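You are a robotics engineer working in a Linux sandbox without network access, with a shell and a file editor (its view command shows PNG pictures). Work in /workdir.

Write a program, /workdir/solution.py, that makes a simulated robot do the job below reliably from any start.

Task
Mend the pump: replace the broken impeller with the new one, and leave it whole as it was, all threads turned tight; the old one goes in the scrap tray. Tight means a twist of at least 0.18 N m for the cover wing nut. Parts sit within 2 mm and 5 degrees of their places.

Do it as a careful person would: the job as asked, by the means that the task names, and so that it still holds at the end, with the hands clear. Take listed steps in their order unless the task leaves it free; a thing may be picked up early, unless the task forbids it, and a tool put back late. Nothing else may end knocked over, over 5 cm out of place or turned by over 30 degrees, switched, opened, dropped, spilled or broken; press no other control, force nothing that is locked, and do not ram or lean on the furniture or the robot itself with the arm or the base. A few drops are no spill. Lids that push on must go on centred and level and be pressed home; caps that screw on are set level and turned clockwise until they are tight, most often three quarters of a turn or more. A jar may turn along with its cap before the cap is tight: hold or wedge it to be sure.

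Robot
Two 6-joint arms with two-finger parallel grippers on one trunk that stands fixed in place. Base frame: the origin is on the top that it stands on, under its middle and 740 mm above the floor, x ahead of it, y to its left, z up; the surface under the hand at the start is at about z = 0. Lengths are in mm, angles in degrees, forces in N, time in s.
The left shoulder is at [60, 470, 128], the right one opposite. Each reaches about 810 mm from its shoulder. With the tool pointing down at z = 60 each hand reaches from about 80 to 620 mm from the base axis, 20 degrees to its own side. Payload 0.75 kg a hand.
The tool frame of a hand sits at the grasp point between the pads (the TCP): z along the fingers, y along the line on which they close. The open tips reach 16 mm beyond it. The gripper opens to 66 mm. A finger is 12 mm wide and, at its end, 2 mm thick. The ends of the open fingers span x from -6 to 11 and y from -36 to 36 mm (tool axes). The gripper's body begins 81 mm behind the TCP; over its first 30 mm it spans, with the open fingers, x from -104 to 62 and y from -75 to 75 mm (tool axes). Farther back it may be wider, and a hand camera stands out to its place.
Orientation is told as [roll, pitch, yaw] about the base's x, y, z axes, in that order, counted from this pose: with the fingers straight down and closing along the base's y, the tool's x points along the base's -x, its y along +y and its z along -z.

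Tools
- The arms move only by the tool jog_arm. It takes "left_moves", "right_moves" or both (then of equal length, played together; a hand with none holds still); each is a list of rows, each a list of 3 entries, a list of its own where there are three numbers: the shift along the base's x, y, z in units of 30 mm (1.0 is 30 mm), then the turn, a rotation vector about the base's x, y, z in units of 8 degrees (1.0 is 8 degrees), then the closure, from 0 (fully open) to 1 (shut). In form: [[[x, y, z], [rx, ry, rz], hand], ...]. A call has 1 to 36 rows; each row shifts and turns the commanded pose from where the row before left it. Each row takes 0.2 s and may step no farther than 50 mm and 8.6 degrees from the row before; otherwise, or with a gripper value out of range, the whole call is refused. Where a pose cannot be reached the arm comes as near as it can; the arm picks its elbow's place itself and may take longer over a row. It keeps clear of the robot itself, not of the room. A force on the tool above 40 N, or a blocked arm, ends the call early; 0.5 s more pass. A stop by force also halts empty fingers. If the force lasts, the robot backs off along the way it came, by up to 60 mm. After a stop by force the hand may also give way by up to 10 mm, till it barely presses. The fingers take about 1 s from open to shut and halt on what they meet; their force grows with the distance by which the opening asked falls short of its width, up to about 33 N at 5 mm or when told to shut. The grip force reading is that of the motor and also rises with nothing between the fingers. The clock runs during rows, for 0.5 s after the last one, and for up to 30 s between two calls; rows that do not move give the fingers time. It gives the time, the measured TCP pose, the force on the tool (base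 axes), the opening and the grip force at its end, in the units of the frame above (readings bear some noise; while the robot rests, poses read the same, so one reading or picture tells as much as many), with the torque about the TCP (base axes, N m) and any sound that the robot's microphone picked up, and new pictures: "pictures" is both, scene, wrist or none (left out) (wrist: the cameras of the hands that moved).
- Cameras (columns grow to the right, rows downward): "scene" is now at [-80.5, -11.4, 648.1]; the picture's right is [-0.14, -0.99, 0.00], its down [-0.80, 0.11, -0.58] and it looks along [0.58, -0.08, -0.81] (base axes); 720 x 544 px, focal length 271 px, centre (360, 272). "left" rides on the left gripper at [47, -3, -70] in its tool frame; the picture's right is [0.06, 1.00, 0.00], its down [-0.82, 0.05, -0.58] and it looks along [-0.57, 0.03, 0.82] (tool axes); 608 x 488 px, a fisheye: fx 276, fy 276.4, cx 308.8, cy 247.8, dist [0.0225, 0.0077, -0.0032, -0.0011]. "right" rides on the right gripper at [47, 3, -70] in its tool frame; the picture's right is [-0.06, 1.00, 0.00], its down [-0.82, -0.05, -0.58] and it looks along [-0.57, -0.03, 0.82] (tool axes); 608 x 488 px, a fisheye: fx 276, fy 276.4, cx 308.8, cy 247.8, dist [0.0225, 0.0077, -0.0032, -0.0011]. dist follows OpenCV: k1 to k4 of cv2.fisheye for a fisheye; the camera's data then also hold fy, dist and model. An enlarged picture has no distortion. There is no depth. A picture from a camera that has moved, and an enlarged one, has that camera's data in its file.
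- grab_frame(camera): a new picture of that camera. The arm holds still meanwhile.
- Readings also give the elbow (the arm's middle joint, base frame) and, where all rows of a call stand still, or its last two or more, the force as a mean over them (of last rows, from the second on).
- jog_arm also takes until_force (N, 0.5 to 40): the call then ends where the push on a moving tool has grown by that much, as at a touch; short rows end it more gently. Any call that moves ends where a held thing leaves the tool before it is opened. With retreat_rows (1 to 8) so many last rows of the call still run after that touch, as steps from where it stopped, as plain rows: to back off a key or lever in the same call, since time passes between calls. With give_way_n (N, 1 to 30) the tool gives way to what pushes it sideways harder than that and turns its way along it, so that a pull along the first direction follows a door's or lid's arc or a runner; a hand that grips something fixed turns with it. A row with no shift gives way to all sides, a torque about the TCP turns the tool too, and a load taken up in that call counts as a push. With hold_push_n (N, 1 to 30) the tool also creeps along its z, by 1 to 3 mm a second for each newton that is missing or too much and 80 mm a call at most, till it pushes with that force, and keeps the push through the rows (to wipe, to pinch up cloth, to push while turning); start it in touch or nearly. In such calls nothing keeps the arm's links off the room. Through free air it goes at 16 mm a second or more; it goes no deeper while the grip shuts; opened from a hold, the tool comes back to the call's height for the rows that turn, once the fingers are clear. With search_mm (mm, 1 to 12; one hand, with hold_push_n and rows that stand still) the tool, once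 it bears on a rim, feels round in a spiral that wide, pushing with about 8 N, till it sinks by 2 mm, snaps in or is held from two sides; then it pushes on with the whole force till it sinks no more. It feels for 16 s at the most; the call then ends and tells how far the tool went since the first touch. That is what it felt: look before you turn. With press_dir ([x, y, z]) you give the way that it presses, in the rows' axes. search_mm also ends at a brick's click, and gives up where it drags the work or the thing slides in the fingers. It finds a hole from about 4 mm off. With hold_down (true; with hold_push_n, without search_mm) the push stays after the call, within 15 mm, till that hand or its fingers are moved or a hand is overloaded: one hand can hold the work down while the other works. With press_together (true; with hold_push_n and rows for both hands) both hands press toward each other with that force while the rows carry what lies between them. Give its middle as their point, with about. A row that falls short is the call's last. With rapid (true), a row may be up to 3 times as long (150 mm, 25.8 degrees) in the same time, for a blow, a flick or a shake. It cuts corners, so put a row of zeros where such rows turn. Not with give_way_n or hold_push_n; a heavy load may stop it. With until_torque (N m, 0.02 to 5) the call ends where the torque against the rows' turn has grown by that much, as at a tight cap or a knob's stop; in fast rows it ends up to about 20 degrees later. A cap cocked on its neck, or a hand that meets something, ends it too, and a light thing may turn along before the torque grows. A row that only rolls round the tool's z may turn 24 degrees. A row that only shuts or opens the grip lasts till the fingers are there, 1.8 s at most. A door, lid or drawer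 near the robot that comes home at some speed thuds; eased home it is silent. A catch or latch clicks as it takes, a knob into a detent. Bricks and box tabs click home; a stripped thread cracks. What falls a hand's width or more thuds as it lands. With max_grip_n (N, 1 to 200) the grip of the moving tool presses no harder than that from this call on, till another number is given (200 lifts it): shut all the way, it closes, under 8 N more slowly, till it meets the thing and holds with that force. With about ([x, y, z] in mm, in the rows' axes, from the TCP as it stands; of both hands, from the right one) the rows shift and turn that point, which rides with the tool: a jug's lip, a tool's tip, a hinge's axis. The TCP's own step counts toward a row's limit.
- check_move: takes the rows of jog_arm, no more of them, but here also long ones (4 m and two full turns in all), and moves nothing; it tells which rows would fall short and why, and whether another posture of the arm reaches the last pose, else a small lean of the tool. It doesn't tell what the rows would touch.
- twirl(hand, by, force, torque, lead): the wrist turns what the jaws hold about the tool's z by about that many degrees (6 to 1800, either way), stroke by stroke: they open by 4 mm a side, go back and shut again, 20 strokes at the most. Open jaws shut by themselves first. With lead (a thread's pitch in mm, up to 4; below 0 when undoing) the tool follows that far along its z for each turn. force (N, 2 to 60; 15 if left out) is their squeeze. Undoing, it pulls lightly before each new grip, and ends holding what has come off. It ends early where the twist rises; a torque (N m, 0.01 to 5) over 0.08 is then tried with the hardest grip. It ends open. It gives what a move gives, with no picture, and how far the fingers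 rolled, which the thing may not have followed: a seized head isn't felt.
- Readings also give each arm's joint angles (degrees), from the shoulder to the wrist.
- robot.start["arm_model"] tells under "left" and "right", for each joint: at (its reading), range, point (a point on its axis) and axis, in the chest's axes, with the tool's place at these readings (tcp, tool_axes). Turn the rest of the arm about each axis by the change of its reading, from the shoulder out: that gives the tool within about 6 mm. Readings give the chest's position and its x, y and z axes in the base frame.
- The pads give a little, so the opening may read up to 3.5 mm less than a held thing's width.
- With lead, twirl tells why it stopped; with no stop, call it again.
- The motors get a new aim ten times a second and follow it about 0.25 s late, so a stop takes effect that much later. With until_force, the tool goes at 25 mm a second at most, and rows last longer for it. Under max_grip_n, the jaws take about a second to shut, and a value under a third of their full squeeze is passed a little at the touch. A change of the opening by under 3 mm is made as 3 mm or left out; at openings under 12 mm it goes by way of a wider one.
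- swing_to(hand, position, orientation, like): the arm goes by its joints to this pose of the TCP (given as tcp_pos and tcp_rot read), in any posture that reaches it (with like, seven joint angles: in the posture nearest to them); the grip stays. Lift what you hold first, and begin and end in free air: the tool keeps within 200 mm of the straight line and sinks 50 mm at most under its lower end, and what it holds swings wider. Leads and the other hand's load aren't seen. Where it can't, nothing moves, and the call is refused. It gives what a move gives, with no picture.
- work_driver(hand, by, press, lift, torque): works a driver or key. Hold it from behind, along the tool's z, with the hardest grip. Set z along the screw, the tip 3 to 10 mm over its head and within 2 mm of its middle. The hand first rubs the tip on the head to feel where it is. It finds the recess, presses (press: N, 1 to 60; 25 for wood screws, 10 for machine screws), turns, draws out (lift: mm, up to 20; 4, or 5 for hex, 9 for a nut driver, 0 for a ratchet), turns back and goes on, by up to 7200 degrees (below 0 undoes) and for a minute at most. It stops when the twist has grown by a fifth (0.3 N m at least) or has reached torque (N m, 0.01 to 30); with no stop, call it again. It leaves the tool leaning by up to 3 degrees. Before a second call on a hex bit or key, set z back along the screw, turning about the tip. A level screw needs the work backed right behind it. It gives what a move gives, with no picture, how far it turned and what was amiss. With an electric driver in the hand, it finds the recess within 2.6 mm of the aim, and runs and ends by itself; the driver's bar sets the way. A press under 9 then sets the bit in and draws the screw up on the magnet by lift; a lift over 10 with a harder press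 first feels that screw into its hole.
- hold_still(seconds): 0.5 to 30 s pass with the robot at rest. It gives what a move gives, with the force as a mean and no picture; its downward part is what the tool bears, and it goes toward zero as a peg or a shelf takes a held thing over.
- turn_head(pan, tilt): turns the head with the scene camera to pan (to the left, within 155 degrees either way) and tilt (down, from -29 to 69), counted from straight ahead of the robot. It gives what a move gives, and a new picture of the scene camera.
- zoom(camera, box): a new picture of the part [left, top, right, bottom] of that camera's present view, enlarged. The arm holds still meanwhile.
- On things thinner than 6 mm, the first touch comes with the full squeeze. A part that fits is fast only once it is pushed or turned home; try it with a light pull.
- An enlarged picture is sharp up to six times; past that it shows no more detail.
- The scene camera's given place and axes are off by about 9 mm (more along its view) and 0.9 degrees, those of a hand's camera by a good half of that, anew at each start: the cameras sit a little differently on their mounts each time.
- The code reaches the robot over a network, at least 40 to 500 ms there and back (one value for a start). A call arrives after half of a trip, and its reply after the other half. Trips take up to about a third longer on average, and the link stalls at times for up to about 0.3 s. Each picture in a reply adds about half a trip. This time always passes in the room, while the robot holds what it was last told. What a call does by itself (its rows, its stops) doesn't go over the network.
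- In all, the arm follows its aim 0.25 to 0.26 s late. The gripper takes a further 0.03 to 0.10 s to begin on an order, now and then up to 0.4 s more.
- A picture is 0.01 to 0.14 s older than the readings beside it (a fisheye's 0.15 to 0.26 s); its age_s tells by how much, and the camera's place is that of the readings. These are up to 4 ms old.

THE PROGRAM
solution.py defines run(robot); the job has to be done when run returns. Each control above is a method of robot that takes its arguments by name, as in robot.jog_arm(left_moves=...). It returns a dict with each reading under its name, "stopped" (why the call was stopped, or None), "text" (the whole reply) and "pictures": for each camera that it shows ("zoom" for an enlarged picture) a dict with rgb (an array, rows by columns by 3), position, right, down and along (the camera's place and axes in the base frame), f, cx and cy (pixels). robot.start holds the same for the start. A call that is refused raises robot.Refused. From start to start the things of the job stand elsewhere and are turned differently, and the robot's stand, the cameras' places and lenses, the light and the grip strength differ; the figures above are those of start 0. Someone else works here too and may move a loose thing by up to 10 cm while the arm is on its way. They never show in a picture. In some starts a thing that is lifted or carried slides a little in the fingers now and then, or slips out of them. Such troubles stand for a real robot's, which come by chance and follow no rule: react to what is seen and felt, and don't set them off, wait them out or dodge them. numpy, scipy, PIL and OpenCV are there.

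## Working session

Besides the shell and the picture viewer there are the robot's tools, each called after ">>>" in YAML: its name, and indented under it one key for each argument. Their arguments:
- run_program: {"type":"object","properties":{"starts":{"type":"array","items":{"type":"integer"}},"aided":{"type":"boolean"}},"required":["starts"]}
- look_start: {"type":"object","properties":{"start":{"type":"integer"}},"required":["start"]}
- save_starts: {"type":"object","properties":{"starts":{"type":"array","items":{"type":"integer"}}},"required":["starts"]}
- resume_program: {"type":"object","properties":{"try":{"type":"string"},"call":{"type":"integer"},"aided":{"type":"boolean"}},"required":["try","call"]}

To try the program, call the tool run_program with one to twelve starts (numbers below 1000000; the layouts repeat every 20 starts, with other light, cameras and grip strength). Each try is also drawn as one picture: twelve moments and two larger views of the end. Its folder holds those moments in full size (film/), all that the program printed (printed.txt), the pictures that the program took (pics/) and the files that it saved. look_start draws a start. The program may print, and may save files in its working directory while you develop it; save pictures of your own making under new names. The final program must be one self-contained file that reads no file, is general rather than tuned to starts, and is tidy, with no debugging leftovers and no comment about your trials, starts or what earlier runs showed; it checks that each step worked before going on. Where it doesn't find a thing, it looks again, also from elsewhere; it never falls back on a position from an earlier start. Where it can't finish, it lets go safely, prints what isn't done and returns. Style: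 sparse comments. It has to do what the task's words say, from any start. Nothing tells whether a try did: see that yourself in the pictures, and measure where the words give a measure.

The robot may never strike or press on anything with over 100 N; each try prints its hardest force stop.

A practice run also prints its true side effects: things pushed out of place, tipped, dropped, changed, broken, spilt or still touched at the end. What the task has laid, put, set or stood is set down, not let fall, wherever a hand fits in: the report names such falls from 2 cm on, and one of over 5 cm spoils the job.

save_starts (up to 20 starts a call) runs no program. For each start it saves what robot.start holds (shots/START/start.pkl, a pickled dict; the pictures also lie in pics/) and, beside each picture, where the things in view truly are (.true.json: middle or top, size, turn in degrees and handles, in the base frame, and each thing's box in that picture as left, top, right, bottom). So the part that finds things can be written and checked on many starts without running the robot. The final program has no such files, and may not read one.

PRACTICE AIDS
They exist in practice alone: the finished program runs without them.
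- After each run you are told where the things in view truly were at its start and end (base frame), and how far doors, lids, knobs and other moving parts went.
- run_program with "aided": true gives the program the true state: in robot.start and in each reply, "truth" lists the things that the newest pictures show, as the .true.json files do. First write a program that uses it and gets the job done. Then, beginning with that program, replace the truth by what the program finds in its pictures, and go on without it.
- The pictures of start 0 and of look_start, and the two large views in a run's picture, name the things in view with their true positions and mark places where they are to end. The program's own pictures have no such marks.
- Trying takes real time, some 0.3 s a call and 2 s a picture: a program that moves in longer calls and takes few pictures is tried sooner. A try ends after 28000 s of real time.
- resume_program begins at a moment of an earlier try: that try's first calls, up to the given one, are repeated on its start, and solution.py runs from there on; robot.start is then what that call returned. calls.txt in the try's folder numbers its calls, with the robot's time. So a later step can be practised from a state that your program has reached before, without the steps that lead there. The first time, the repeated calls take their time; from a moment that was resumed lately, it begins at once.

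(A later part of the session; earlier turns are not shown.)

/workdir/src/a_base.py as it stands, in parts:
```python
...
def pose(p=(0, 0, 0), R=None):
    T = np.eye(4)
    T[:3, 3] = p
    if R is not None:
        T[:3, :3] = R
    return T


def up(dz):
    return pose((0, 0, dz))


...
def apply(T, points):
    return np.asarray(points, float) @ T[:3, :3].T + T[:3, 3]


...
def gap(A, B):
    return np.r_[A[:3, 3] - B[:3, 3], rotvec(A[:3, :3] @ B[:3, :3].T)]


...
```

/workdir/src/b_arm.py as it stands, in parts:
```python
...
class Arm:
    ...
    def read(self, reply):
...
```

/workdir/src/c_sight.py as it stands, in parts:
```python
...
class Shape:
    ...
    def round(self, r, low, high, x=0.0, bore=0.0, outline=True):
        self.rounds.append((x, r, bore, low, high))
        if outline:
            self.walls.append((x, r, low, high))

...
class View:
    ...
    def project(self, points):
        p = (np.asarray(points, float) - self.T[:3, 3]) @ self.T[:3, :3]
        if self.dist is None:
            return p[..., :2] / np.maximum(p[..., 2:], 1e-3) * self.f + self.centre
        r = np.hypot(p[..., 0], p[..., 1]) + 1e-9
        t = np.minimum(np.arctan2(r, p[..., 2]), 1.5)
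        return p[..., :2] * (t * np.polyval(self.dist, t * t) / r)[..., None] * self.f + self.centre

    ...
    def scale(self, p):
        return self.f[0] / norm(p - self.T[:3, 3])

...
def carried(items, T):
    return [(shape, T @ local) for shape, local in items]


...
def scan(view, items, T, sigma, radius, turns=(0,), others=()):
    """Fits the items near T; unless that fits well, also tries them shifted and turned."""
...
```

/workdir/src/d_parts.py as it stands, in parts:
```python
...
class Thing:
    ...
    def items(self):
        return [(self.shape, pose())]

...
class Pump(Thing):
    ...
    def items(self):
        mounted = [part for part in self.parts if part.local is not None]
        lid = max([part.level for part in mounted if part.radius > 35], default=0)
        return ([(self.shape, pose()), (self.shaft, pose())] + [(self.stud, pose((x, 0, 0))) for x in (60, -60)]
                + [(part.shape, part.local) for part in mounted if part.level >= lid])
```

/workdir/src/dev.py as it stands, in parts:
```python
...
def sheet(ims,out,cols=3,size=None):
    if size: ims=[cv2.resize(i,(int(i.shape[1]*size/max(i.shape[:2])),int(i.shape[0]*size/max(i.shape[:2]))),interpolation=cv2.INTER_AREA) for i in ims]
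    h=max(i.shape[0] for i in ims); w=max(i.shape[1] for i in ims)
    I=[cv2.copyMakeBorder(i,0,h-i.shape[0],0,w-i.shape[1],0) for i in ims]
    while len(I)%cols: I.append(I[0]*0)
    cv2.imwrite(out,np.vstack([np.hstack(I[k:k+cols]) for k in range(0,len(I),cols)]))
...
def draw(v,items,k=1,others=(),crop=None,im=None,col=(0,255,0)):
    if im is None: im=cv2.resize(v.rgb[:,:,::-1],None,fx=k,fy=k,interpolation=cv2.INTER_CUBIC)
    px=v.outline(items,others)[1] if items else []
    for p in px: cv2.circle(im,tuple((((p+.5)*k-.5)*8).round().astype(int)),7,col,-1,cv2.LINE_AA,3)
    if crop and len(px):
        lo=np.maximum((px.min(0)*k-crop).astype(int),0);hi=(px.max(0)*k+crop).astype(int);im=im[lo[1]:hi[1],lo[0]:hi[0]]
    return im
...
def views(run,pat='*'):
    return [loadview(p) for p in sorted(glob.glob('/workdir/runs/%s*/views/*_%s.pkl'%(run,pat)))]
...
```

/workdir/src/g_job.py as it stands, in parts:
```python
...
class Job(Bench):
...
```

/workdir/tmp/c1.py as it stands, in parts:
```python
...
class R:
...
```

```bash
cd /workdir && cat src/d_parts.py src/c_sight.py
```

```text
from c_sight import *


def finger_edges(width):
    s = Shape(2.0)
    for side in (1, -1):
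        for chain in ([(9.24, 0.37, 14.45), (20.41, 25.4, -42)], [(10.1, 0, 9.45), (19.62, 5.78, -42)],
                      [(10.11, 0, 15.45), (-1.53, 0, 15.45), (-24.94, 6.51, -50)]):
            s.line(*[(x, side * (width / 2 + y), z) for x, y, z in chain])
    return s


def finger_solids(width):
    tip, waist, root = (-1.5, 10.1, 0, 1.2, 15.5), (-22, 20.4, 5.7, 25.4, -42), (-28, 31, 6.5, 33, -50)
    s = Shape(1)
    for side in (1, -1):
        for cuts in ((tip, waist), (waist, root, root[:4] + (-85,))):
            s.hull([(x, side * (width / 2 + y), cut[4]) for cut in cuts for x in cut[:2] for y in cut[2:4]])
    return s


def gripper_points(width):
    """Points on the outside of the open fingers, the camera and the gripper's body."""
    y = width / 2
    cuts = ((-2, 10, y + 2, 15), (-12, 16, y + 14, -14), (-28, 31, y + 33, -45), (-28, 62, 30, -62),
            (-104, 62, 75, -81), (-104, 62, 75, -140))
    return np.array([(x, y, z) for back, front, half, z in cuts
                     for x in np.linspace(back, front, 12) for y in np.linspace(-half, half, 11)])


def body_shape():
    s = Shape(2.5)
    s.frame(79.8, 59.7, 6.3)
    for r, z in ((42.95, 56), (42.95, 105), (39.15, 105), (38.1, 104), (33.85, 100), (33.85, 58.2)):
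        s.ring(r, z)
    s.round(42.95, 56, 100, bore=33.85)
    s.round(42.95, 100, 105, bore=38.4, outline=False)
    s.round(42.95, 56, 58.2, outline=False)
    for k in (1, -1):
        s.block((k * 41, -9.9, 90), (k * 69.9, 9.9, 103.8), True)
    s.block((-35, -52, 0), (35, 45, 45))
    s.block((10, 33, 62), (36, 78, 92))
    return s


def pin_shape(low, high):
    s = Shape(0.5)
    s.ring(2.03, high)
    s.ring(2.98, high - 1.05)
    s.round(2.98, low, high - 1.05)
    return s


def tray_shape():
    s = Shape(4)
    for k in range(4):
        for half, z in ((65, 35), (62, 35), (64, 0)):
            s.line(*apply(spun(90 * k), [(half, -52, z), (half, 52, z)]))
        s.hull(apply(spun(90 * k), list(itertools.product((62, 65), (-62, 62), (0, 35)))))
    s.block((-63, -63, 0), (63, 63, 4))
    return s


def nut_shape():
    s = Shape(1)
    for r, z in ((7.82, 0), (7.82, 9.05), (3.33, 9.05)):
        s.ring(r, z)
    s.round(7.82, 0, 9.05)
    wing = ((4.8, 8.6), (11.4, 18.9), (14.6, 19.5), (17.4, 17.8), (17.9, 12.2), (11.7, 4.2), (7, 3.3))
    for k in (1, -1):
        s.hull([(k * x, y, z) for x, z in wing for y in (2, -2)], True)
    return s


def cover_shape():
    s = Shape(2)
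    for r, z in ((43, 5), (16.1, 40), (11.8, 40)):
        s.ring(r, z)
    s.round(43, 0, 5, outline=False)
    s.round(16, 5, 40, bore=11.8, outline=False)
    for k in (1, -1):
        s.line((k * 42.5, 9.8, 5), (k * 70, 9.8, 5), (k * 70, -9.8, 5), (k * 42.5, -9.8, 5))
        s.ring(3.93, 5, k * 60)
    s.block((-70, -9.8, 0), (70, 9.8, 5))
    return s


def screen_shape():
    s = Shape(1.5)
    s.ring(37.3, 2.5)
    s.ring(5.05, 24)
    s.round(37.3, 0, 2.5, outline=False)
    s.round(7.1, 2.5, 21.5)
    for count, r in ((10, 12.8), (16, 20.6), (22, 28.4)):
        for a in np.linspace(0, 2 * np.pi, count, endpoint=False):
            s.ring(2.5, 2.5, r * np.cos(a), r * np.sin(a), least=6)
    return s


def cap_shape():
    s = Shape(1)
    for r, z in ((7, 14), (8.95, 12.5), (8.95, 0)):
        s.ring(r, z)
    s.round(8.95, 0, 12.5)
    return s


def impeller_shape(vanes):
    s = Shape(1.5)
    for r, z in ((28, 2.5), (9, 24), (3.3, 24)):
        s.ring(r, z)
    s.round(28, 0, 2.5, outline=False)
    s.round(9, 2.5, 24)
    vane = [(x, y, z) for x, top in ((9, 13.7), (27.9, 11.6)) for y in (1.25, -1.25) for z in (2, top)]
    for k in range(vanes):
        s.hull(apply(spun(60 * k), vane), True)
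    return s


class Thing:
    """period: the turn after which it looks the same; redness: the range of log(red / green) on its patch."""

    redness, patch, floor, sure = (-9, 9), (0, 0), 0, 0.75

    def __init__(self):
        self.T, self.lost, self.vouched, self.decoys = pose((250, 0, 0)), True, True, []

    def items(self):
        return [(self.shape, pose())]

    def turns(self):
        return np.arange(0, self.period, min(20, 400 / self.radius))

    def has_its_colour(self, view, T):
        a = np.linspace(0, 2 * np.pi, 24)
        points = apply(T, np.c_[self.patch[0] * np.cos(a), self.patch[0] * np.sin(a), self.patch[1] + 0 * a])
        colour = np.log(view.sample(view.rgb, view.project(points)[None])[0] + 4.0)
        redness = (colour[:, 0] - colour[:, 1])[view.clear(points)]
        return len(redness) < 10 or self.redness[0] < np.median(redness) < self.redness[1]


class Tray(Thing):
    name, shape, radius, height, period = 'scrap tray', tray_shape(), 85, 35, 90
    redness, patch, sure = (0.5, 9), (35, 4), 0.6


class Part(Thing):
    """tip, twist, ahead: how it is gripped; entry: how far over its seat it meets its guide;
    bite: how far it goes on from there unhindered."""

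    twist, ahead, bite = 0, 3.0, 4.5

    def __init__(self, x=0.0, mounted=True):
        super().__init__()
        self.seat = pose((x, 0, self.level))
        self.local = self.seat if mounted else None
        self.grasp = self.leaning_grasp(0)

    def leaning_grasp(self, angle):
        tips = pose((0, 0, self.tip + 6 * np.sin(np.radians(abs(angle)))), rot([0, angle, 0]))
        return inv(spun(self.twist) @ tips @ pose((self.ahead, 0, 15.5), DOWN))


class Nut(Part):
    name, shape, radius, height, period = 'wing nut', nut_shape(), 18, 20, 180
    level, entry, tip, opening, width, ahead, bite = 110, 8.2, 2.2, 43, 14.3, 0.1, 1.2
    thread, undone = 6.1, 0.0

    def off_the_cover(self, T):
        return up(max(self.level + 1.3 - T[2, 3], 0)) @ T


class Cover(Part):
    name, shape, radius, height, period = 'cover', cover_shape(), 70, 40, 180
    level, entry, tip, opening, width, twist = 105, 13.2, 20, 50, 31, 90


class Screen(Part):
    name, shape, radius, height, period = 'lint screen', screen_shape(), 38, 24, 180
    level, entry, tip, opening, width = 100, 5, 9, 32, 12.5


class Cap(Part):
    name, shape, radius, height, period = 'red cap', cap_shape(), 9, 14, 1
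    level, entry, tip, opening, width = 84, 8.1, 3, 30, 16.5
    redness, patch = (0.3, 9), (7.5, 13.5)


class NewImpeller(Part):
    name, shape, radius, height, period = 'new impeller', impeller_shape(6), 28, 24, 60
    level, entry, tip, opening, width = 60, 32.1, 16, 30, 16.5
    redness, patch, floor = (-9, 0.17), (6, 24), 3


class OldImpeller(NewImpeller):
    name, shape, period = 'broken impeller', impeller_shape(0), 1
    redness = (0.05, 0.6)


class Pump(Thing):
    name, shape, radius, height, period = 'pump', body_shape(), 85, 145, 360
    stud, shaft = pin_shape(104, 118.2), pin_shape(60, 92.1)

    def __init__(self, parts):
        super().__init__()
        self.parts = parts

    def items(self):
        mounted = [part for part in self.parts if part.local is not None]
        lid = max([part.level for part in mounted if part.radius > 35], default=0)
        return ([(self.shape, pose()), (self.shaft, pose())] + [(self.stud, pose((x, 0, 0))) for x in (60, -60)]
                + [(part.shape, part.local) for part in mounted if part.level >= lid])


from a_base import *


class Shape:
    """The edges of a thing, and the solids that hide edges."""

    def __init__(self, step):
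        self.step = step
        self.points, self.tangents = np.zeros((0, 3)), np.zeros((0, 3))
        self.faces = np.zeros((0, 2, 4))
        self.walls, self.rounds, self.hulls = [], [], []

    def _add(self, points, tangents, faces=((0, 0, 0, 1), (0, 0, 0, -1))):
        self.points, self.tangents = np.vstack([self.points, points]), np.vstack([self.tangents, tangents])
        self.faces = np.vstack([self.faces, np.tile(faces, (len(points), 1, 1))])

    def ring(self, r, z, x=0.0, y=0.0, least=20):
        a = np.linspace(0, 2 * np.pi, max(least, int(2 * np.pi * r / self.step)), endpoint=False)
        self._add(np.c_[x + r * np.cos(a), y + r * np.sin(a), z + 0 * a], np.c_[-np.sin(a), np.cos(a), 0 * a])

    def line(self, *corners, **between):
        for a, b in zip(np.array(corners[:-1], float), np.array(corners[1:], float)):
            n = max(1, round(norm(b - a) / self.step))
            self._add(a + np.outer((np.arange(n) + 0.5) / n, b - a), np.tile(unit(b - a), (n, 1)), **between)

    def frame(self, x, y, z):
        self.line((-x, -y, z), (x, -y, z), (x, y, z), (-x, y, z), (-x, -y, z))

    def round(self, r, low, high, x=0.0, bore=0.0, outline=True):
        self.rounds.append((x, r, bore, low, high))
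        if outline:
            self.walls.append((x, r, low, high))

    def hull(self, corners, outline=False):
        solid = ConvexHull(corners)
        self.hulls.append(np.unique(solid.equations.round(6), axis=0))
        for (i, k), j in np.ndenumerate(solid.neighbors if outline else []):
            if j > i and norm(solid.equations[i] - solid.equations[j]) > 1e-2:
                self.line(*solid.points[np.sort(np.delete(solid.simplices[i], k))], faces=solid.equations[[i, j]])

    def block(self, low, high, outline=False):
        self.hull(list(itertools.product(*zip(low, high))), outline)

    def edges(self, eye):
        shown = (self.faces @ np.r_[eye, 1]).prod(1) < 0
        points, tangents = [self.points[shown]], [self.tangents[shown]]
        for x, r, low, high in self.walls:
            d = eye[:2] - (x, 0)
            if norm(d) > 1.1 * r:
                n = max(2, round((high - low) / self.step))
                for side in (1, -1):
                    a = np.arctan2(d[1], d[0]) + side * np.arccos(r / norm(d))
                    z = low + (high - low) * (np.arange(n) + 0.5) / n
                    points.append(np.c_[x + r * np.cos(a) + 0 * z, r * np.sin(a) + 0 * z, z])
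                    tangents.append(np.tile([0, 0, 1.0], (n, 1)))
        return np.vstack(points), np.vstack(tangents)

    def hides(self, eye, points, skin=0.25):
        d = points - eye
        d = np.where(np.abs(d) < 1e-9, 1e-9, d)
        hidden = np.zeros(len(points), bool)
        for x, r, bore, low, high in self.rounds:
            o = eye[:2] - (x, 0)
            a, b = (d[:, :2] ** 2).sum(1), d[:, :2] @ o
            root = np.sqrt(np.maximum(b * b - a * (o @ o - (r - skin) ** 2), 0))
            ends = (np.array([[low + skin], [high - skin]]) - eye[2]) / d[:, 2]
            enter = np.maximum(np.maximum((-b - root) / a, ends.min(0)), 0)
            leave = np.minimum(np.minimum((-b + root) / a, ends.max(0)), 1)
            widest = np.maximum(a * enter ** 2 + 2 * b * enter, a * leave ** 2 + 2 * b * leave) + o @ o
            hidden |= (enter < leave) & (widest > (bore + skin) ** 2 * (bore > 0))
        for planes in self.hulls:
            rate = d @ planes[:, :3].T + 1e-12
            t = -(planes[:, :3] @ eye + planes[:, 3] + skin) / rate
            hidden |= np.where(rate < 0, t, 0).max(1).clip(0) < np.where(rate > 0, t, 1).min(1).clip(None, 1)
        return hidden


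class View:
    """A picture, the pose of its camera, and the (shape, pose) pairs that stand in front of things."""

    BINS = 12

    def __init__(self, picture, T, blinds=()):
        self.T, self.rgb, self.blinds = T, picture['rgb'], list(blinds)
        self.f = np.array([picture['f'], picture.get('fy', picture['f'])])
        self.centre = np.array([picture['cx'], picture['cy']]) - 0.5
        self.dist = np.r_[np.array(picture['dist'])[::-1], 1] if picture.get('model') == 'fisheye' else None
        self.size = np.array(self.rgb.shape[1::-1])
        self.image = cv2.GaussianBlur(np.sqrt(self.rgb.astype(np.float32) + 8) * 16, (0, 0), 0.8)
        self._maps = {}

    def project(self, points):
        p = (np.asarray(points, float) - self.T[:3, 3]) @ self.T[:3, :3]
        if self.dist is None:
            return p[..., :2] / np.maximum(p[..., 2:], 1e-3) * self.f + self.centre
        r = np.hypot(p[..., 0], p[..., 1]) + 1e-9
        t = np.minimum(np.arctan2(r, p[..., 2]), 1.5)
        return p[..., :2] * (t * np.polyval(self.dist, t * t) / r)[..., None] * self.f + self.centre

    def ray(self, pixels):
        m = (np.asarray(pixels, float) - self.centre) / self.f
        r = np.linalg.norm(m, axis=-1, keepdims=True) + 1e-9
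        t = np.arctan(r)
        for _ in range(8 * (self.dist is not None)):
            t = r / np.polyval(self.dist, np.minimum(t * t, 2.2))
        return np.concatenate([m * np.sin(t) / r, np.cos(t)], -1) @ self.T[:3, :3].T

    def on_plane(self, pixels, z):
        d = self.ray(pixels)
        return self.T[:3, 3] + d * (z - self.T[2, 3]) / np.minimum(d[..., 2:], -1e-3)

    def scale(self, p):
        return self.f[0] / norm(p - self.T[:3, 3])

    def inside(self, pixels, rim=4):
        ok = ((pixels > rim) & (pixels < self.size - 1 - rim)).all(-1)
        return ok if self.dist is None else ok & (np.linalg.norm(pixels - self.centre, axis=-1) < 300 - rim)

    def clear(self, points, others=(), skin=0.25):
        """Which of these points nothing hides."""
        seen = self.inside(self.project(points))
        for items, margin in ((others, skin), (self.blinds, -0.4)):
            for shape, T in items:
                back = inv(T)
                seen &= ~shape.hides(apply(back, self.T[:3, 3]), apply(back, points), margin)
        return seen

    def outline(self, items, others=()):
        """Visible edge points of the items, with their pixels and the edges' normals in the picture."""
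        points, tangents = [], []
        for shape, T in items:
            p, t = shape.edges(apply(inv(T), self.T[:3, 3]))
            points.append(apply(T, p))
            tangents.append(t @ T[:3, :3].T)
        points, tangents = np.vstack(points), np.vstack(tangents)
        seen = self.clear(points, list(items) + list(others))
        points, pixels = points[seen], self.project(points[seen])
        along = self.project(points + 0.1 * tangents[seen]) - pixels
        along /= np.linalg.norm(along, axis=1, keepdims=True) + 1e-9
        return points, pixels, np.c_[-along[:, 1], along[:, 0]]

    def sample(self, image, pixels):
        pixels = pixels.astype(np.float32)
        return cv2.remap(image, pixels[..., 0], pixels[..., 1], cv2.INTER_LINEAR, borderMode=cv2.BORDER_REPLICATE)

    def match(self, pixels, normals, reach):
        """For each pixel, the offset along its normal to the likeliest edge, and a weight."""
        o = np.arange(-np.ceil(reach) - 1, np.ceil(reach) + 1.01, 0.5)
        across = pixels[:, None] + o[None, :, None] * normals[:, None]
        along = np.c_[normals[:, 1], -normals[:, 0]][:, None]
        profile = sum(self.sample(self.image, across + k * along) for k in (-1, 0, 1)) / 3
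        o, slope = o[2:-2], np.linalg.norm(profile[:, 3:-1] - profile[:, 1:-3], axis=2)
        peaks = np.zeros_like(slope)
        peaks[:, 1:-1] = slope[:, 1:-1] * ((slope[:, 1:-1] >= slope[:, :-2]) & (slope[:, 1:-1] > slope[:, 2:]))
        merit = np.sqrt(np.minimum(peaks, 40)) * np.exp(-0.5 * (o / (0.6 * reach)) ** 2) * (peaks > 3.5)
        rows, best = np.arange(len(slope)), np.clip(merit.argmax(1), 1, len(o) - 2)
        a, b, c = (slope[rows, best + k] for k in (-1, 0, 1))
        offset = o[best] + 0.25 * np.clip((a - c) / np.minimum(a - 2 * b + c, -1e-6), -2, 2)
        return offset, (merit.max(1) > 0) * np.minimum(b / 15, 1)

    def edge_maps(self, spread):
        """How much each pixel's surroundings look like an edge, for each direction of the edge's normal."""
        if spread not in self._maps:
            dx, dy = cv2.Sobel(self.image, -1, 1, 0) / 8, cv2.Sobel(self.image, -1, 0, 1) / 8
            maps = []
            for a in np.arange(self.BINS) * np.pi / self.BINS:
                across = np.linalg.norm(dx * np.cos(a) + dy * np.sin(a), axis=2)
                along = np.linalg.norm(dy * np.cos(a) - dx * np.sin(a), axis=2)
                edge = np.clip((across - 2 * along - 1) / 6, 0, 1).astype(np.float32)
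                maps.append(cv2.GaussianBlur(cv2.dilate(edge, np.ones((spread, spread))), (0, 0), 0.3 + spread / 3))
            self._maps[spread] = np.array(maps) - 0.5 * np.roll(maps, self.BINS // 2, 0)
        return self._maps[spread]

    def score(self, pixels, normals, spread=3):
        """The edge likeness of outlines, given as pixels of shape (tries, points, 2)."""
        bins = np.round(np.arctan2(normals[:, 1], normals[:, 0]) / np.pi * self.BINS).astype(int) % self.BINS
        at = np.clip(pixels + 0.5, 0, self.size - 1).astype(int)
        return self.edge_maps(spread)[bins, at[..., 1], at[..., 0]].mean(-1)


class Fit:
    def __init__(self, T, share=0.0, information=None):
        self.T, self.quality, self.information = T, share, information


def quality(found):
    return found.quality


def carried(items, T):
    return [(shape, T @ local) for shape, local in items]


def fit(views, items, T, sigma, reaches=NARROW, others=(), least=50):
    """Moves a rigid group of items onto the edges in the views; sigma and the result are in the group's own axes."""
    prior, stiffness = T, np.diag(1 / np.asarray(sigma, float) ** 2)
    for reach in reaches:
        marks = []
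        for view in views:
            points, pixels, normals = view.outline(carried(items, T), others)
            if len(points) > 5:
                span = max(2.0, reach * view.scale(points.mean(0)))
                offset, weight = view.match(pixels, normals, span)
                marks.append((view, apply(inv(T), points), pixels + offset[:, None] * normals, normals, weight, span))
        if not marks:
            return Fit(T)
        for _ in range(3):
            H, b, hits = np.zeros((6, 6)), stiffness @ gap(inv(prior) @ T, np.eye(4)), []
            for view, local, target, normals, weight, span in marks:
                r, *moved = (((view.project(apply(T, local + d)) - target) * normals).sum(1)
                             for d in np.vstack([np.zeros(3), 0.01 * np.eye(3)]))
                slope = (np.array(moved) - r).T / 0.01
                J = np.hstack([slope, np.radians(np.cross(local, slope))])
                w = 16 * weight / (span ** 2 + 16 * r ** 2)
                H += J.T @ (J * w[:, None])
                b += J.T @ (w * r)
                hits.append((np.abs(r) < 0.45 * span) & (weight > 0))
            T = T @ nudge(-np.linalg.solve(H + stiffness, b))
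    hits = np.concatenate(hits)
    return Fit(T, hits.sum() / max(len(hits), least), H)


def best_few(scores, places, count, apart):
    picked = []
    scores = np.array(scores, float)
    while len(picked) < count and scores.max() > 0:
        picked.append(int(scores.argmax()))
        scores[np.linalg.norm(places - places[picked[-1]], axis=1) < apart] = 0
    return picked


def slide(view, items, T, reach, count=3, others=()):
    """Poses at which the outline, shifted in the picture by up to reach pixels, lies best on edges."""
    _, pixels, normals = view.outline(carried(items, T), others)
    if len(pixels) < 10:
        return []
    shifts = np.array(list(itertools.product(np.arange(-reach, reach + 1, 2), repeat=2)))
    middle, found = pixels.mean(0), []
    for k in best_few(view.score(pixels + shifts[:, None], normals, 5), shifts, count, 8):
        turn = turn_onto(view.ray(middle), view.ray(middle + shifts[k]))
        found.append(pose(view.T[:3, 3] - turn @ view.T[:3, 3], turn) @ T)
    return found


def sweep(view, items, poses, radius, count=3, others=()):
    """The best of the poses, each shifted along the table by up to radius."""
    distance = norm(poses[0][:3, 3] - view.T[:3, 3])
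    grain, cells = max(0.6, 1.4 * distance / view.f[0]), int(radius / (0.1 * distance)) + 1
    half = radius / cells
    shifts = np.array(list(itertools.product(np.arange(-half, half + grain / 2, grain), repeat=2)))
    tries = []
    for T, x, y in itertools.product(poses, *[np.arange(half - radius, radius, 2 * half)] * 2):
        T = pose((x, y, 0)) @ T
        points, pixels, normals = view.outline(carried(items, T), others)
        if len(points) > 30:
            some = np.linspace(0, len(points) - 1, min(len(points), 120)).astype(int)
            slope = np.array([view.project(points[some] + d) - pixels[some] for d in np.eye(3)[:2]])
            scores = view.score(pixels[some] + np.tensordot(shifts, slope, 1), normals[some])
            tries += [(scores[k], pose((*shifts[k], 0)) @ T) for k in best_few(scores, shifts, 2, 4 * grain)]
    if not tries:
        return []
    places = np.array([apply(T, [[12, 0, 0], [0, 0, 12]]).ravel() for _, T in tries])
    return [tries[k][1] for k in best_few([score for score, _ in tries], places, count, 6 * grain)]


def best_fit(view, items, starts, sigma, others=()):
    fits = [fit([view], items, T, sigma, others=others) for T in starts]
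    return max(fits, key=quality, default=Fit(pose()))


def scan(view, items, T, sigma, radius, turns=(0,), others=()):
    """Fits the items near T; unless that fits well, also tries them shifted and turned."""
    found = fit([view], items, T, sigma, others=others)
    if found.quality < SURE:
        starts = [found.T] + sweep(view, items, [T @ spun(angle) for angle in turns], radius, others=others)
        found = max(found, best_fit(view, items, starts, sigma, others), key=quality)
    return found
```

```bash
cd /workdir && cat src/dev.py | sed -n 1,94p | grep -n "def " ; cat > tmp/v1.py <<'E'
from c1 import *
import pickle
def lv(run,name):
    return [v for v in views(run,name.split('_')[1]) if v.name.endswith(name+'.pkl')][0] if hasattr(views(run,name.split('_')[1])[0],'name') else None
run='038_start57'
ims=[]
j=Job(R(0))
for tag,idx in (('held',-2),('held',-1),('pump',-4),('touch',-3),('touch',-2),('touch',-1),('pump',-3),('pump',-2)):
    v=views(run,tag)[idx];e=v.extra
    if tag=='held': it=carried(j.cover.items(),e['T'])
    elif tag=='touch': it=carried(j.cover.items(),e['tool']@e['grasp'])+[(j.pump.stud,e['seat']@up(-105)@pose((x,0,0))) for x in (60,-60)]
    else: it=[]
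    ims.append(draw(v,it) if it else v.rgb)
sheet(ims,'tmp/a.jpg',4,480)
E
cd /workdir && python3 - <<'E'
import sys;sys.path.insert(0,'tmp');exec(open('tmp/v1.py').read())
E
```

```text
2:def loadpic(path):
8:def sheet(ims,out,cols=3,size=None):
14:def refine(builder,G,keys,views,Ts,masks,iters=3,Rs=(3,2),R=2.5,verbose=True):
25:            def pts(mm):
36:def plot(series,w=600,h=300,title=''):
47:def draw(v,items,k=1,others=(),crop=None,im=None,col=(0,255,0)):
54:def refine2(G,keys,obs,iters=4,reach=(1.5,1,.7,.5),prior=3.,show=True):
81:def loadview(path):
89:def views(run,pat='*'):
91:def label(im,t):
93:def show(vs,out='tmp/a.jpg',cols=4,size=450,gamma=.8):
```

View /workdir/tmp/a.jpg

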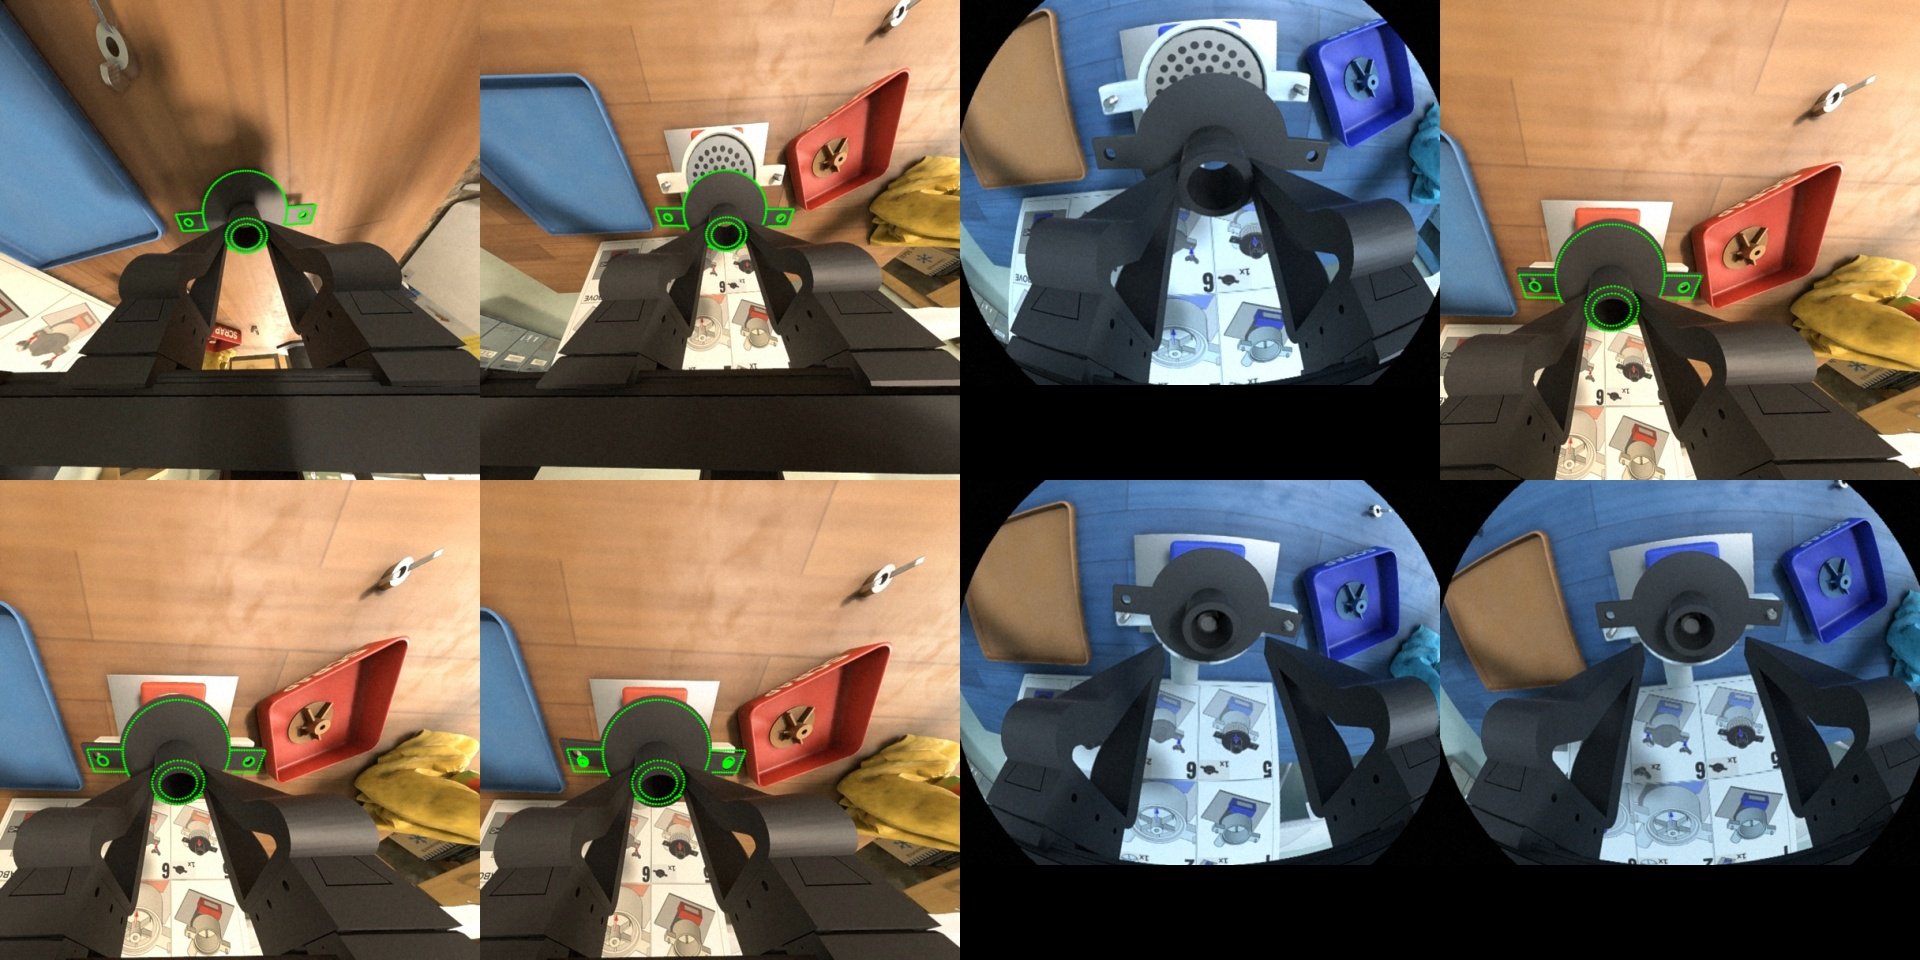

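```bash
cd /workdir && cat > tmp/v1.py <<'E'
from c1 import *
run='038_start57'
ims=[]
j=Job(R(0))
for tag,idx in (('held',-1),('touch',-3),('touch',-2),('touch',-1)):
    v=views(run,tag)[idx];e=v.extra
    T=e['T'] if tag=='held' else e['tool']@e['grasp']
    items=j.cover.items()
    f=scan(v,items,T,[3,3,2,1,1,6],3,(0,-4,4,-8,8))
    print(tag,round(f.quality,2),gap(f.T,T).round(2),v.size)
    c=v.project(apply(T,[0,0,10]));s=v.scale(T[:3,3])*85
    x0,y0=int(c[0]-s),int(c[1]-s*.55)
    im=draw(v,carried(items,T),k=3)
    ims.append(im[max(0,3*y0):3*int(y0+1.1*s),max(0,3*x0):3*int(x0+2*s)])
sheet(ims,'tmp/a.jpg',2,900)
E
python3 tmp/v1.py; sed -n 47,53p src/dev.py
```

```text
held 0.82 [ 0.   -0.   -0.    0.01 -0.01  0.01] [608 608]
touch 0.61 [-3.36 -0.03  0.58  0.36  1.64 -1.22] [608 608]
touch 0.53 [-3.01 -1.07  4.1  -1.2   0.82  0.76] [608 608]
touch 0.56 [-2.72 -0.85  2.61 -0.35  0.37 -4.19] [608 608]
def draw(v,items,k=1,others=(),crop=None,im=None,col=(0,255,0)):
    if im is None: im=cv2.resize(v.rgb[:,:,::-1],None,fx=k,fy=k,interpolation=cv2.INTER_CUBIC)
    px=v.outline(items,others)[1] if items else []
    for p in px: cv2.circle(im,tuple((((p+.5)*k-.5)*8).round().astype(int)),7,col,-1,cv2.LINE_AA,3)
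    if crop and len(px):
        lo=np.maximum((px.min(0)*k-crop).astype(int),0);hi=(px.max(0)*k+crop).astype(int);im=im[lo[1]:hi[1],lo[0]:hi[0]]
    return im
```

View /workdir/tmp/a.jpg

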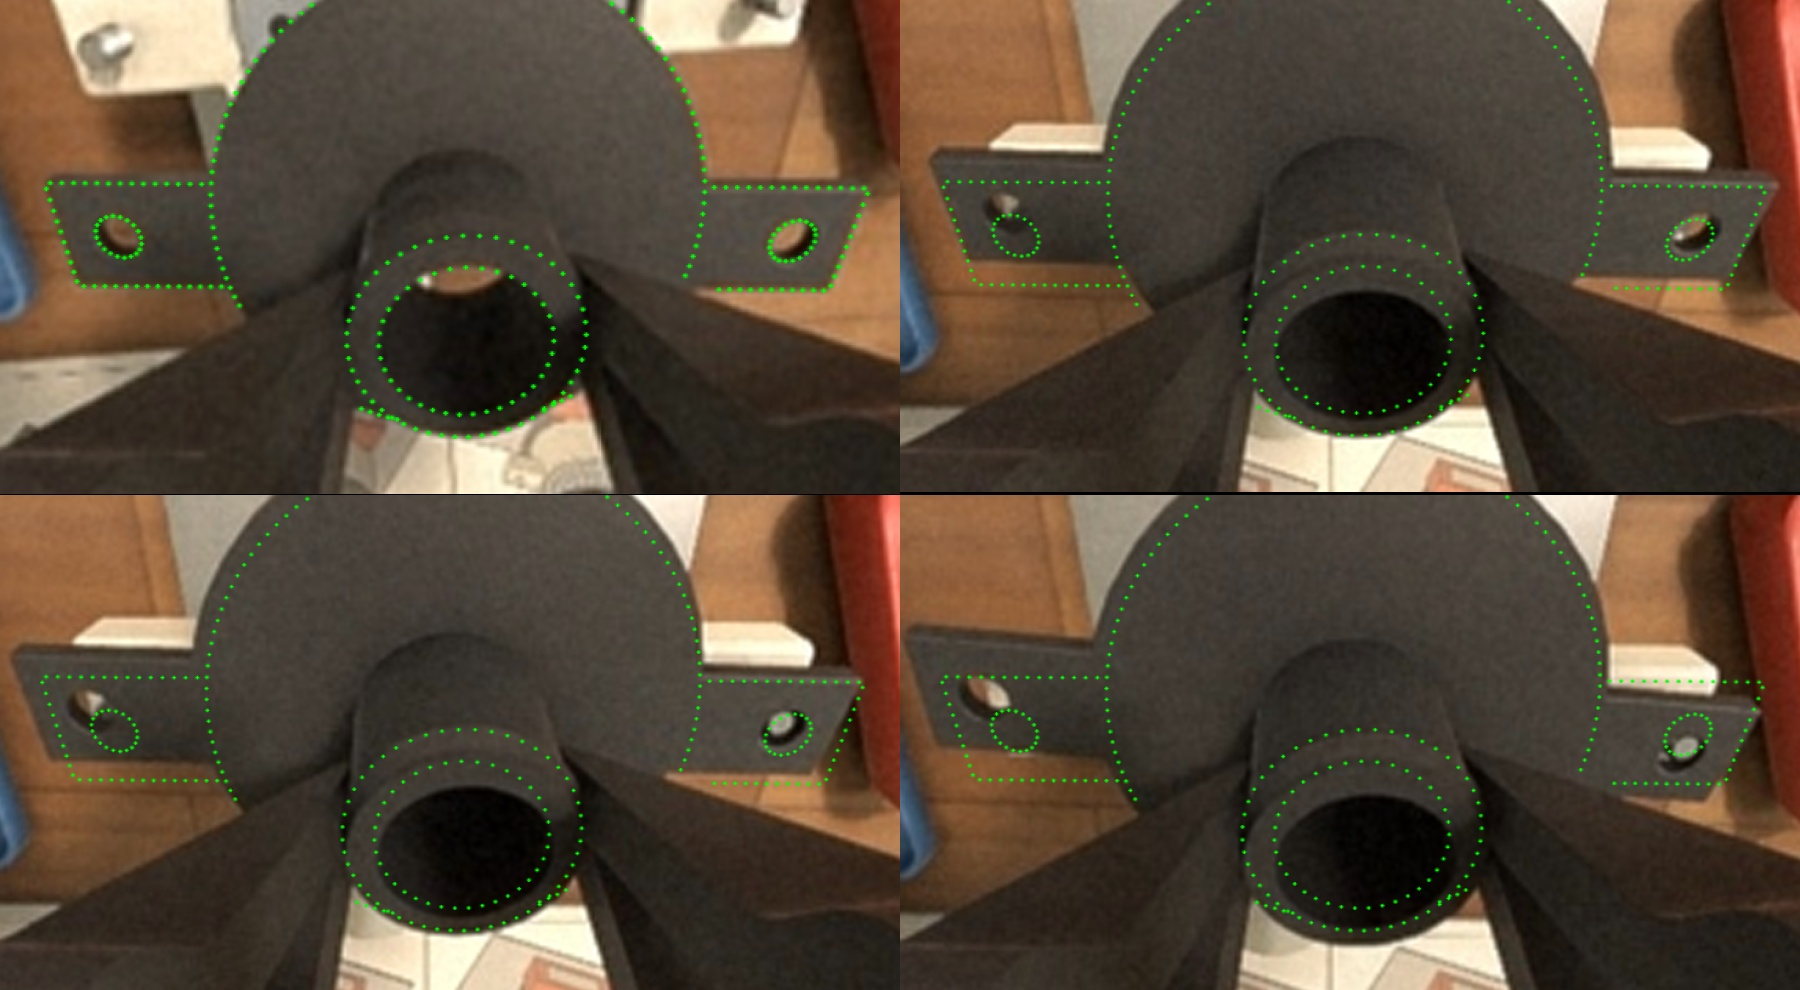

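```bash
cd /workdir && L(){ sed -E 's/([0-9]\.[0-9]{2})[0-9]+/\1/g; s/ +/ /g; s/\[ /[/g; s/ \]/]/g' | cut -c1-190; }; grep -B14 -A12 "TROUBLE" runs/038_start61/log.txt | L; echo; grep " pump 0" runs/038_start54/log.txt | L | awk '{print $1,$4}' | tr '\n' ' '; echo; grep "stud " runs/038_start{66,75}/log.txt | L; grep -c . runs/038_start54/log.txt
```

```text
[360 562] settled 0 [0.37 -0.51 -0.86 -0.16 0.11 -0.18]
[362 564] grip lint screen 12.6 [-0.3 0.38 0.95 0.19 -0.13 0.18] 0
[367 572] held lint screen 0.9 [-0.16 0.13 -0.26 -0.02 0.06 -0.19] width 12.6
[368 574] settled 0 [0.07 -0.53 0.34 0.2 0.06 0.25]
[370 576] lay lint screen [0.02 1.3 1.75 -0.08 -0.06 -0.07]
[374 579] part lint screen 0.94 [0.04 0.02 1.05 0.45 0.15 0.11]
[374 579] CHECKPOINT 05
[374 579] STEP 5 take off the red cap wall 849
[377 585] pump 0.69 [0.08 -0.36 0.66 0.15 0.19 0.08]
[382 595] brace 8 [0.25 -0.6 0.16] [0. -0.6 12.3]
[383 596] brace 15 [0.23 -0.6 0.15] [0. -0.9 20.2]
[384 597] brace 20 [0.23 -0.7 0.1] [-0.7 0. 25.9]
[385 597] pump 0.72 [-0.04 -0.16 0.55 0.15 0.11 -0.03]
[386 599] settled 0 [0.13 -0.5 -1.03 -0.09 0.25 0.16]
[388 601] TROUBLE the fingers do not get down to the red cap
[400 615] pump 0.68 [0.05 0.26 0.77 0.13 0.14 -0.]
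[405 624] brace 8 [-0.13 -1.07 0.17] [1.1 -2.1 12.4]
[406 625] brace 15 [-0.16 -1.06 0.05] [-0.2 -0.1 19.8]
[407 626] brace 20 [-0.15 -1.09 0.1] [0.7 0. 25.5]
[408 626] pump 0.72 [0.01 0.08 0.34 0.23 0.1 -0.05]
[409 629] settled 0 [-0.74 0.06 -1.38 -0.24 0.13 0.19]
[412 632] trim [0. 0.3 0. 0. 0. -0.15] [0.04 -0.28 0.39 -0.05 -0.28 0.02] [0.02 -0.09] [0.02 -0.04]
[412 632] settled 1 [-0.17 -0.07 -0.63 -0.13 0.1 -0.01]
[414 634] grip red cap 16.7 [0.08 -0.36 -0.95 -0.12 0.08 0.] 1
[415 635] TEXT heard: pop pop
[415 635] pull 9 [1.19 1.5 13.77 1.15 -0.77 -0.05] [0.7 1.8 -3.5] 16.7 [0.5 -0.9 26.5] 117.15
[417 636] held red cap 0.92 [-0.08 -0.08 -0.31 -0.07 -0.51 -0.06] width 16.7

[52 0.8 [186 0.84 [320 0.77 [341 0.77 [363 0.72 [371 0.74 [396 0.82 [433 0.77 [451 0.72 [465 0.74 [490 0.75 [505 0.67 [519 0.64 [535 0.57 [554 0.72 [570 0.85 [722 0.7 
runs/038_start66/log.txt:[573 800] stud 0.86 [0.8 0.63 0. -0. 0. -0.]
runs/038_start66/log.txt:[710 996] stud 0.41 [-0.18 0.09 -0. -0. 0. 0.]
runs/038_start75/log.txt:[592 770] stud 0.89 [0.17 -0.06 0. -0. -0. -0.]
runs/038_start75/log.txt:[733 956] stud 0.37 [-0.09 -0.28 -0. -0. 0. 0.]
434
```

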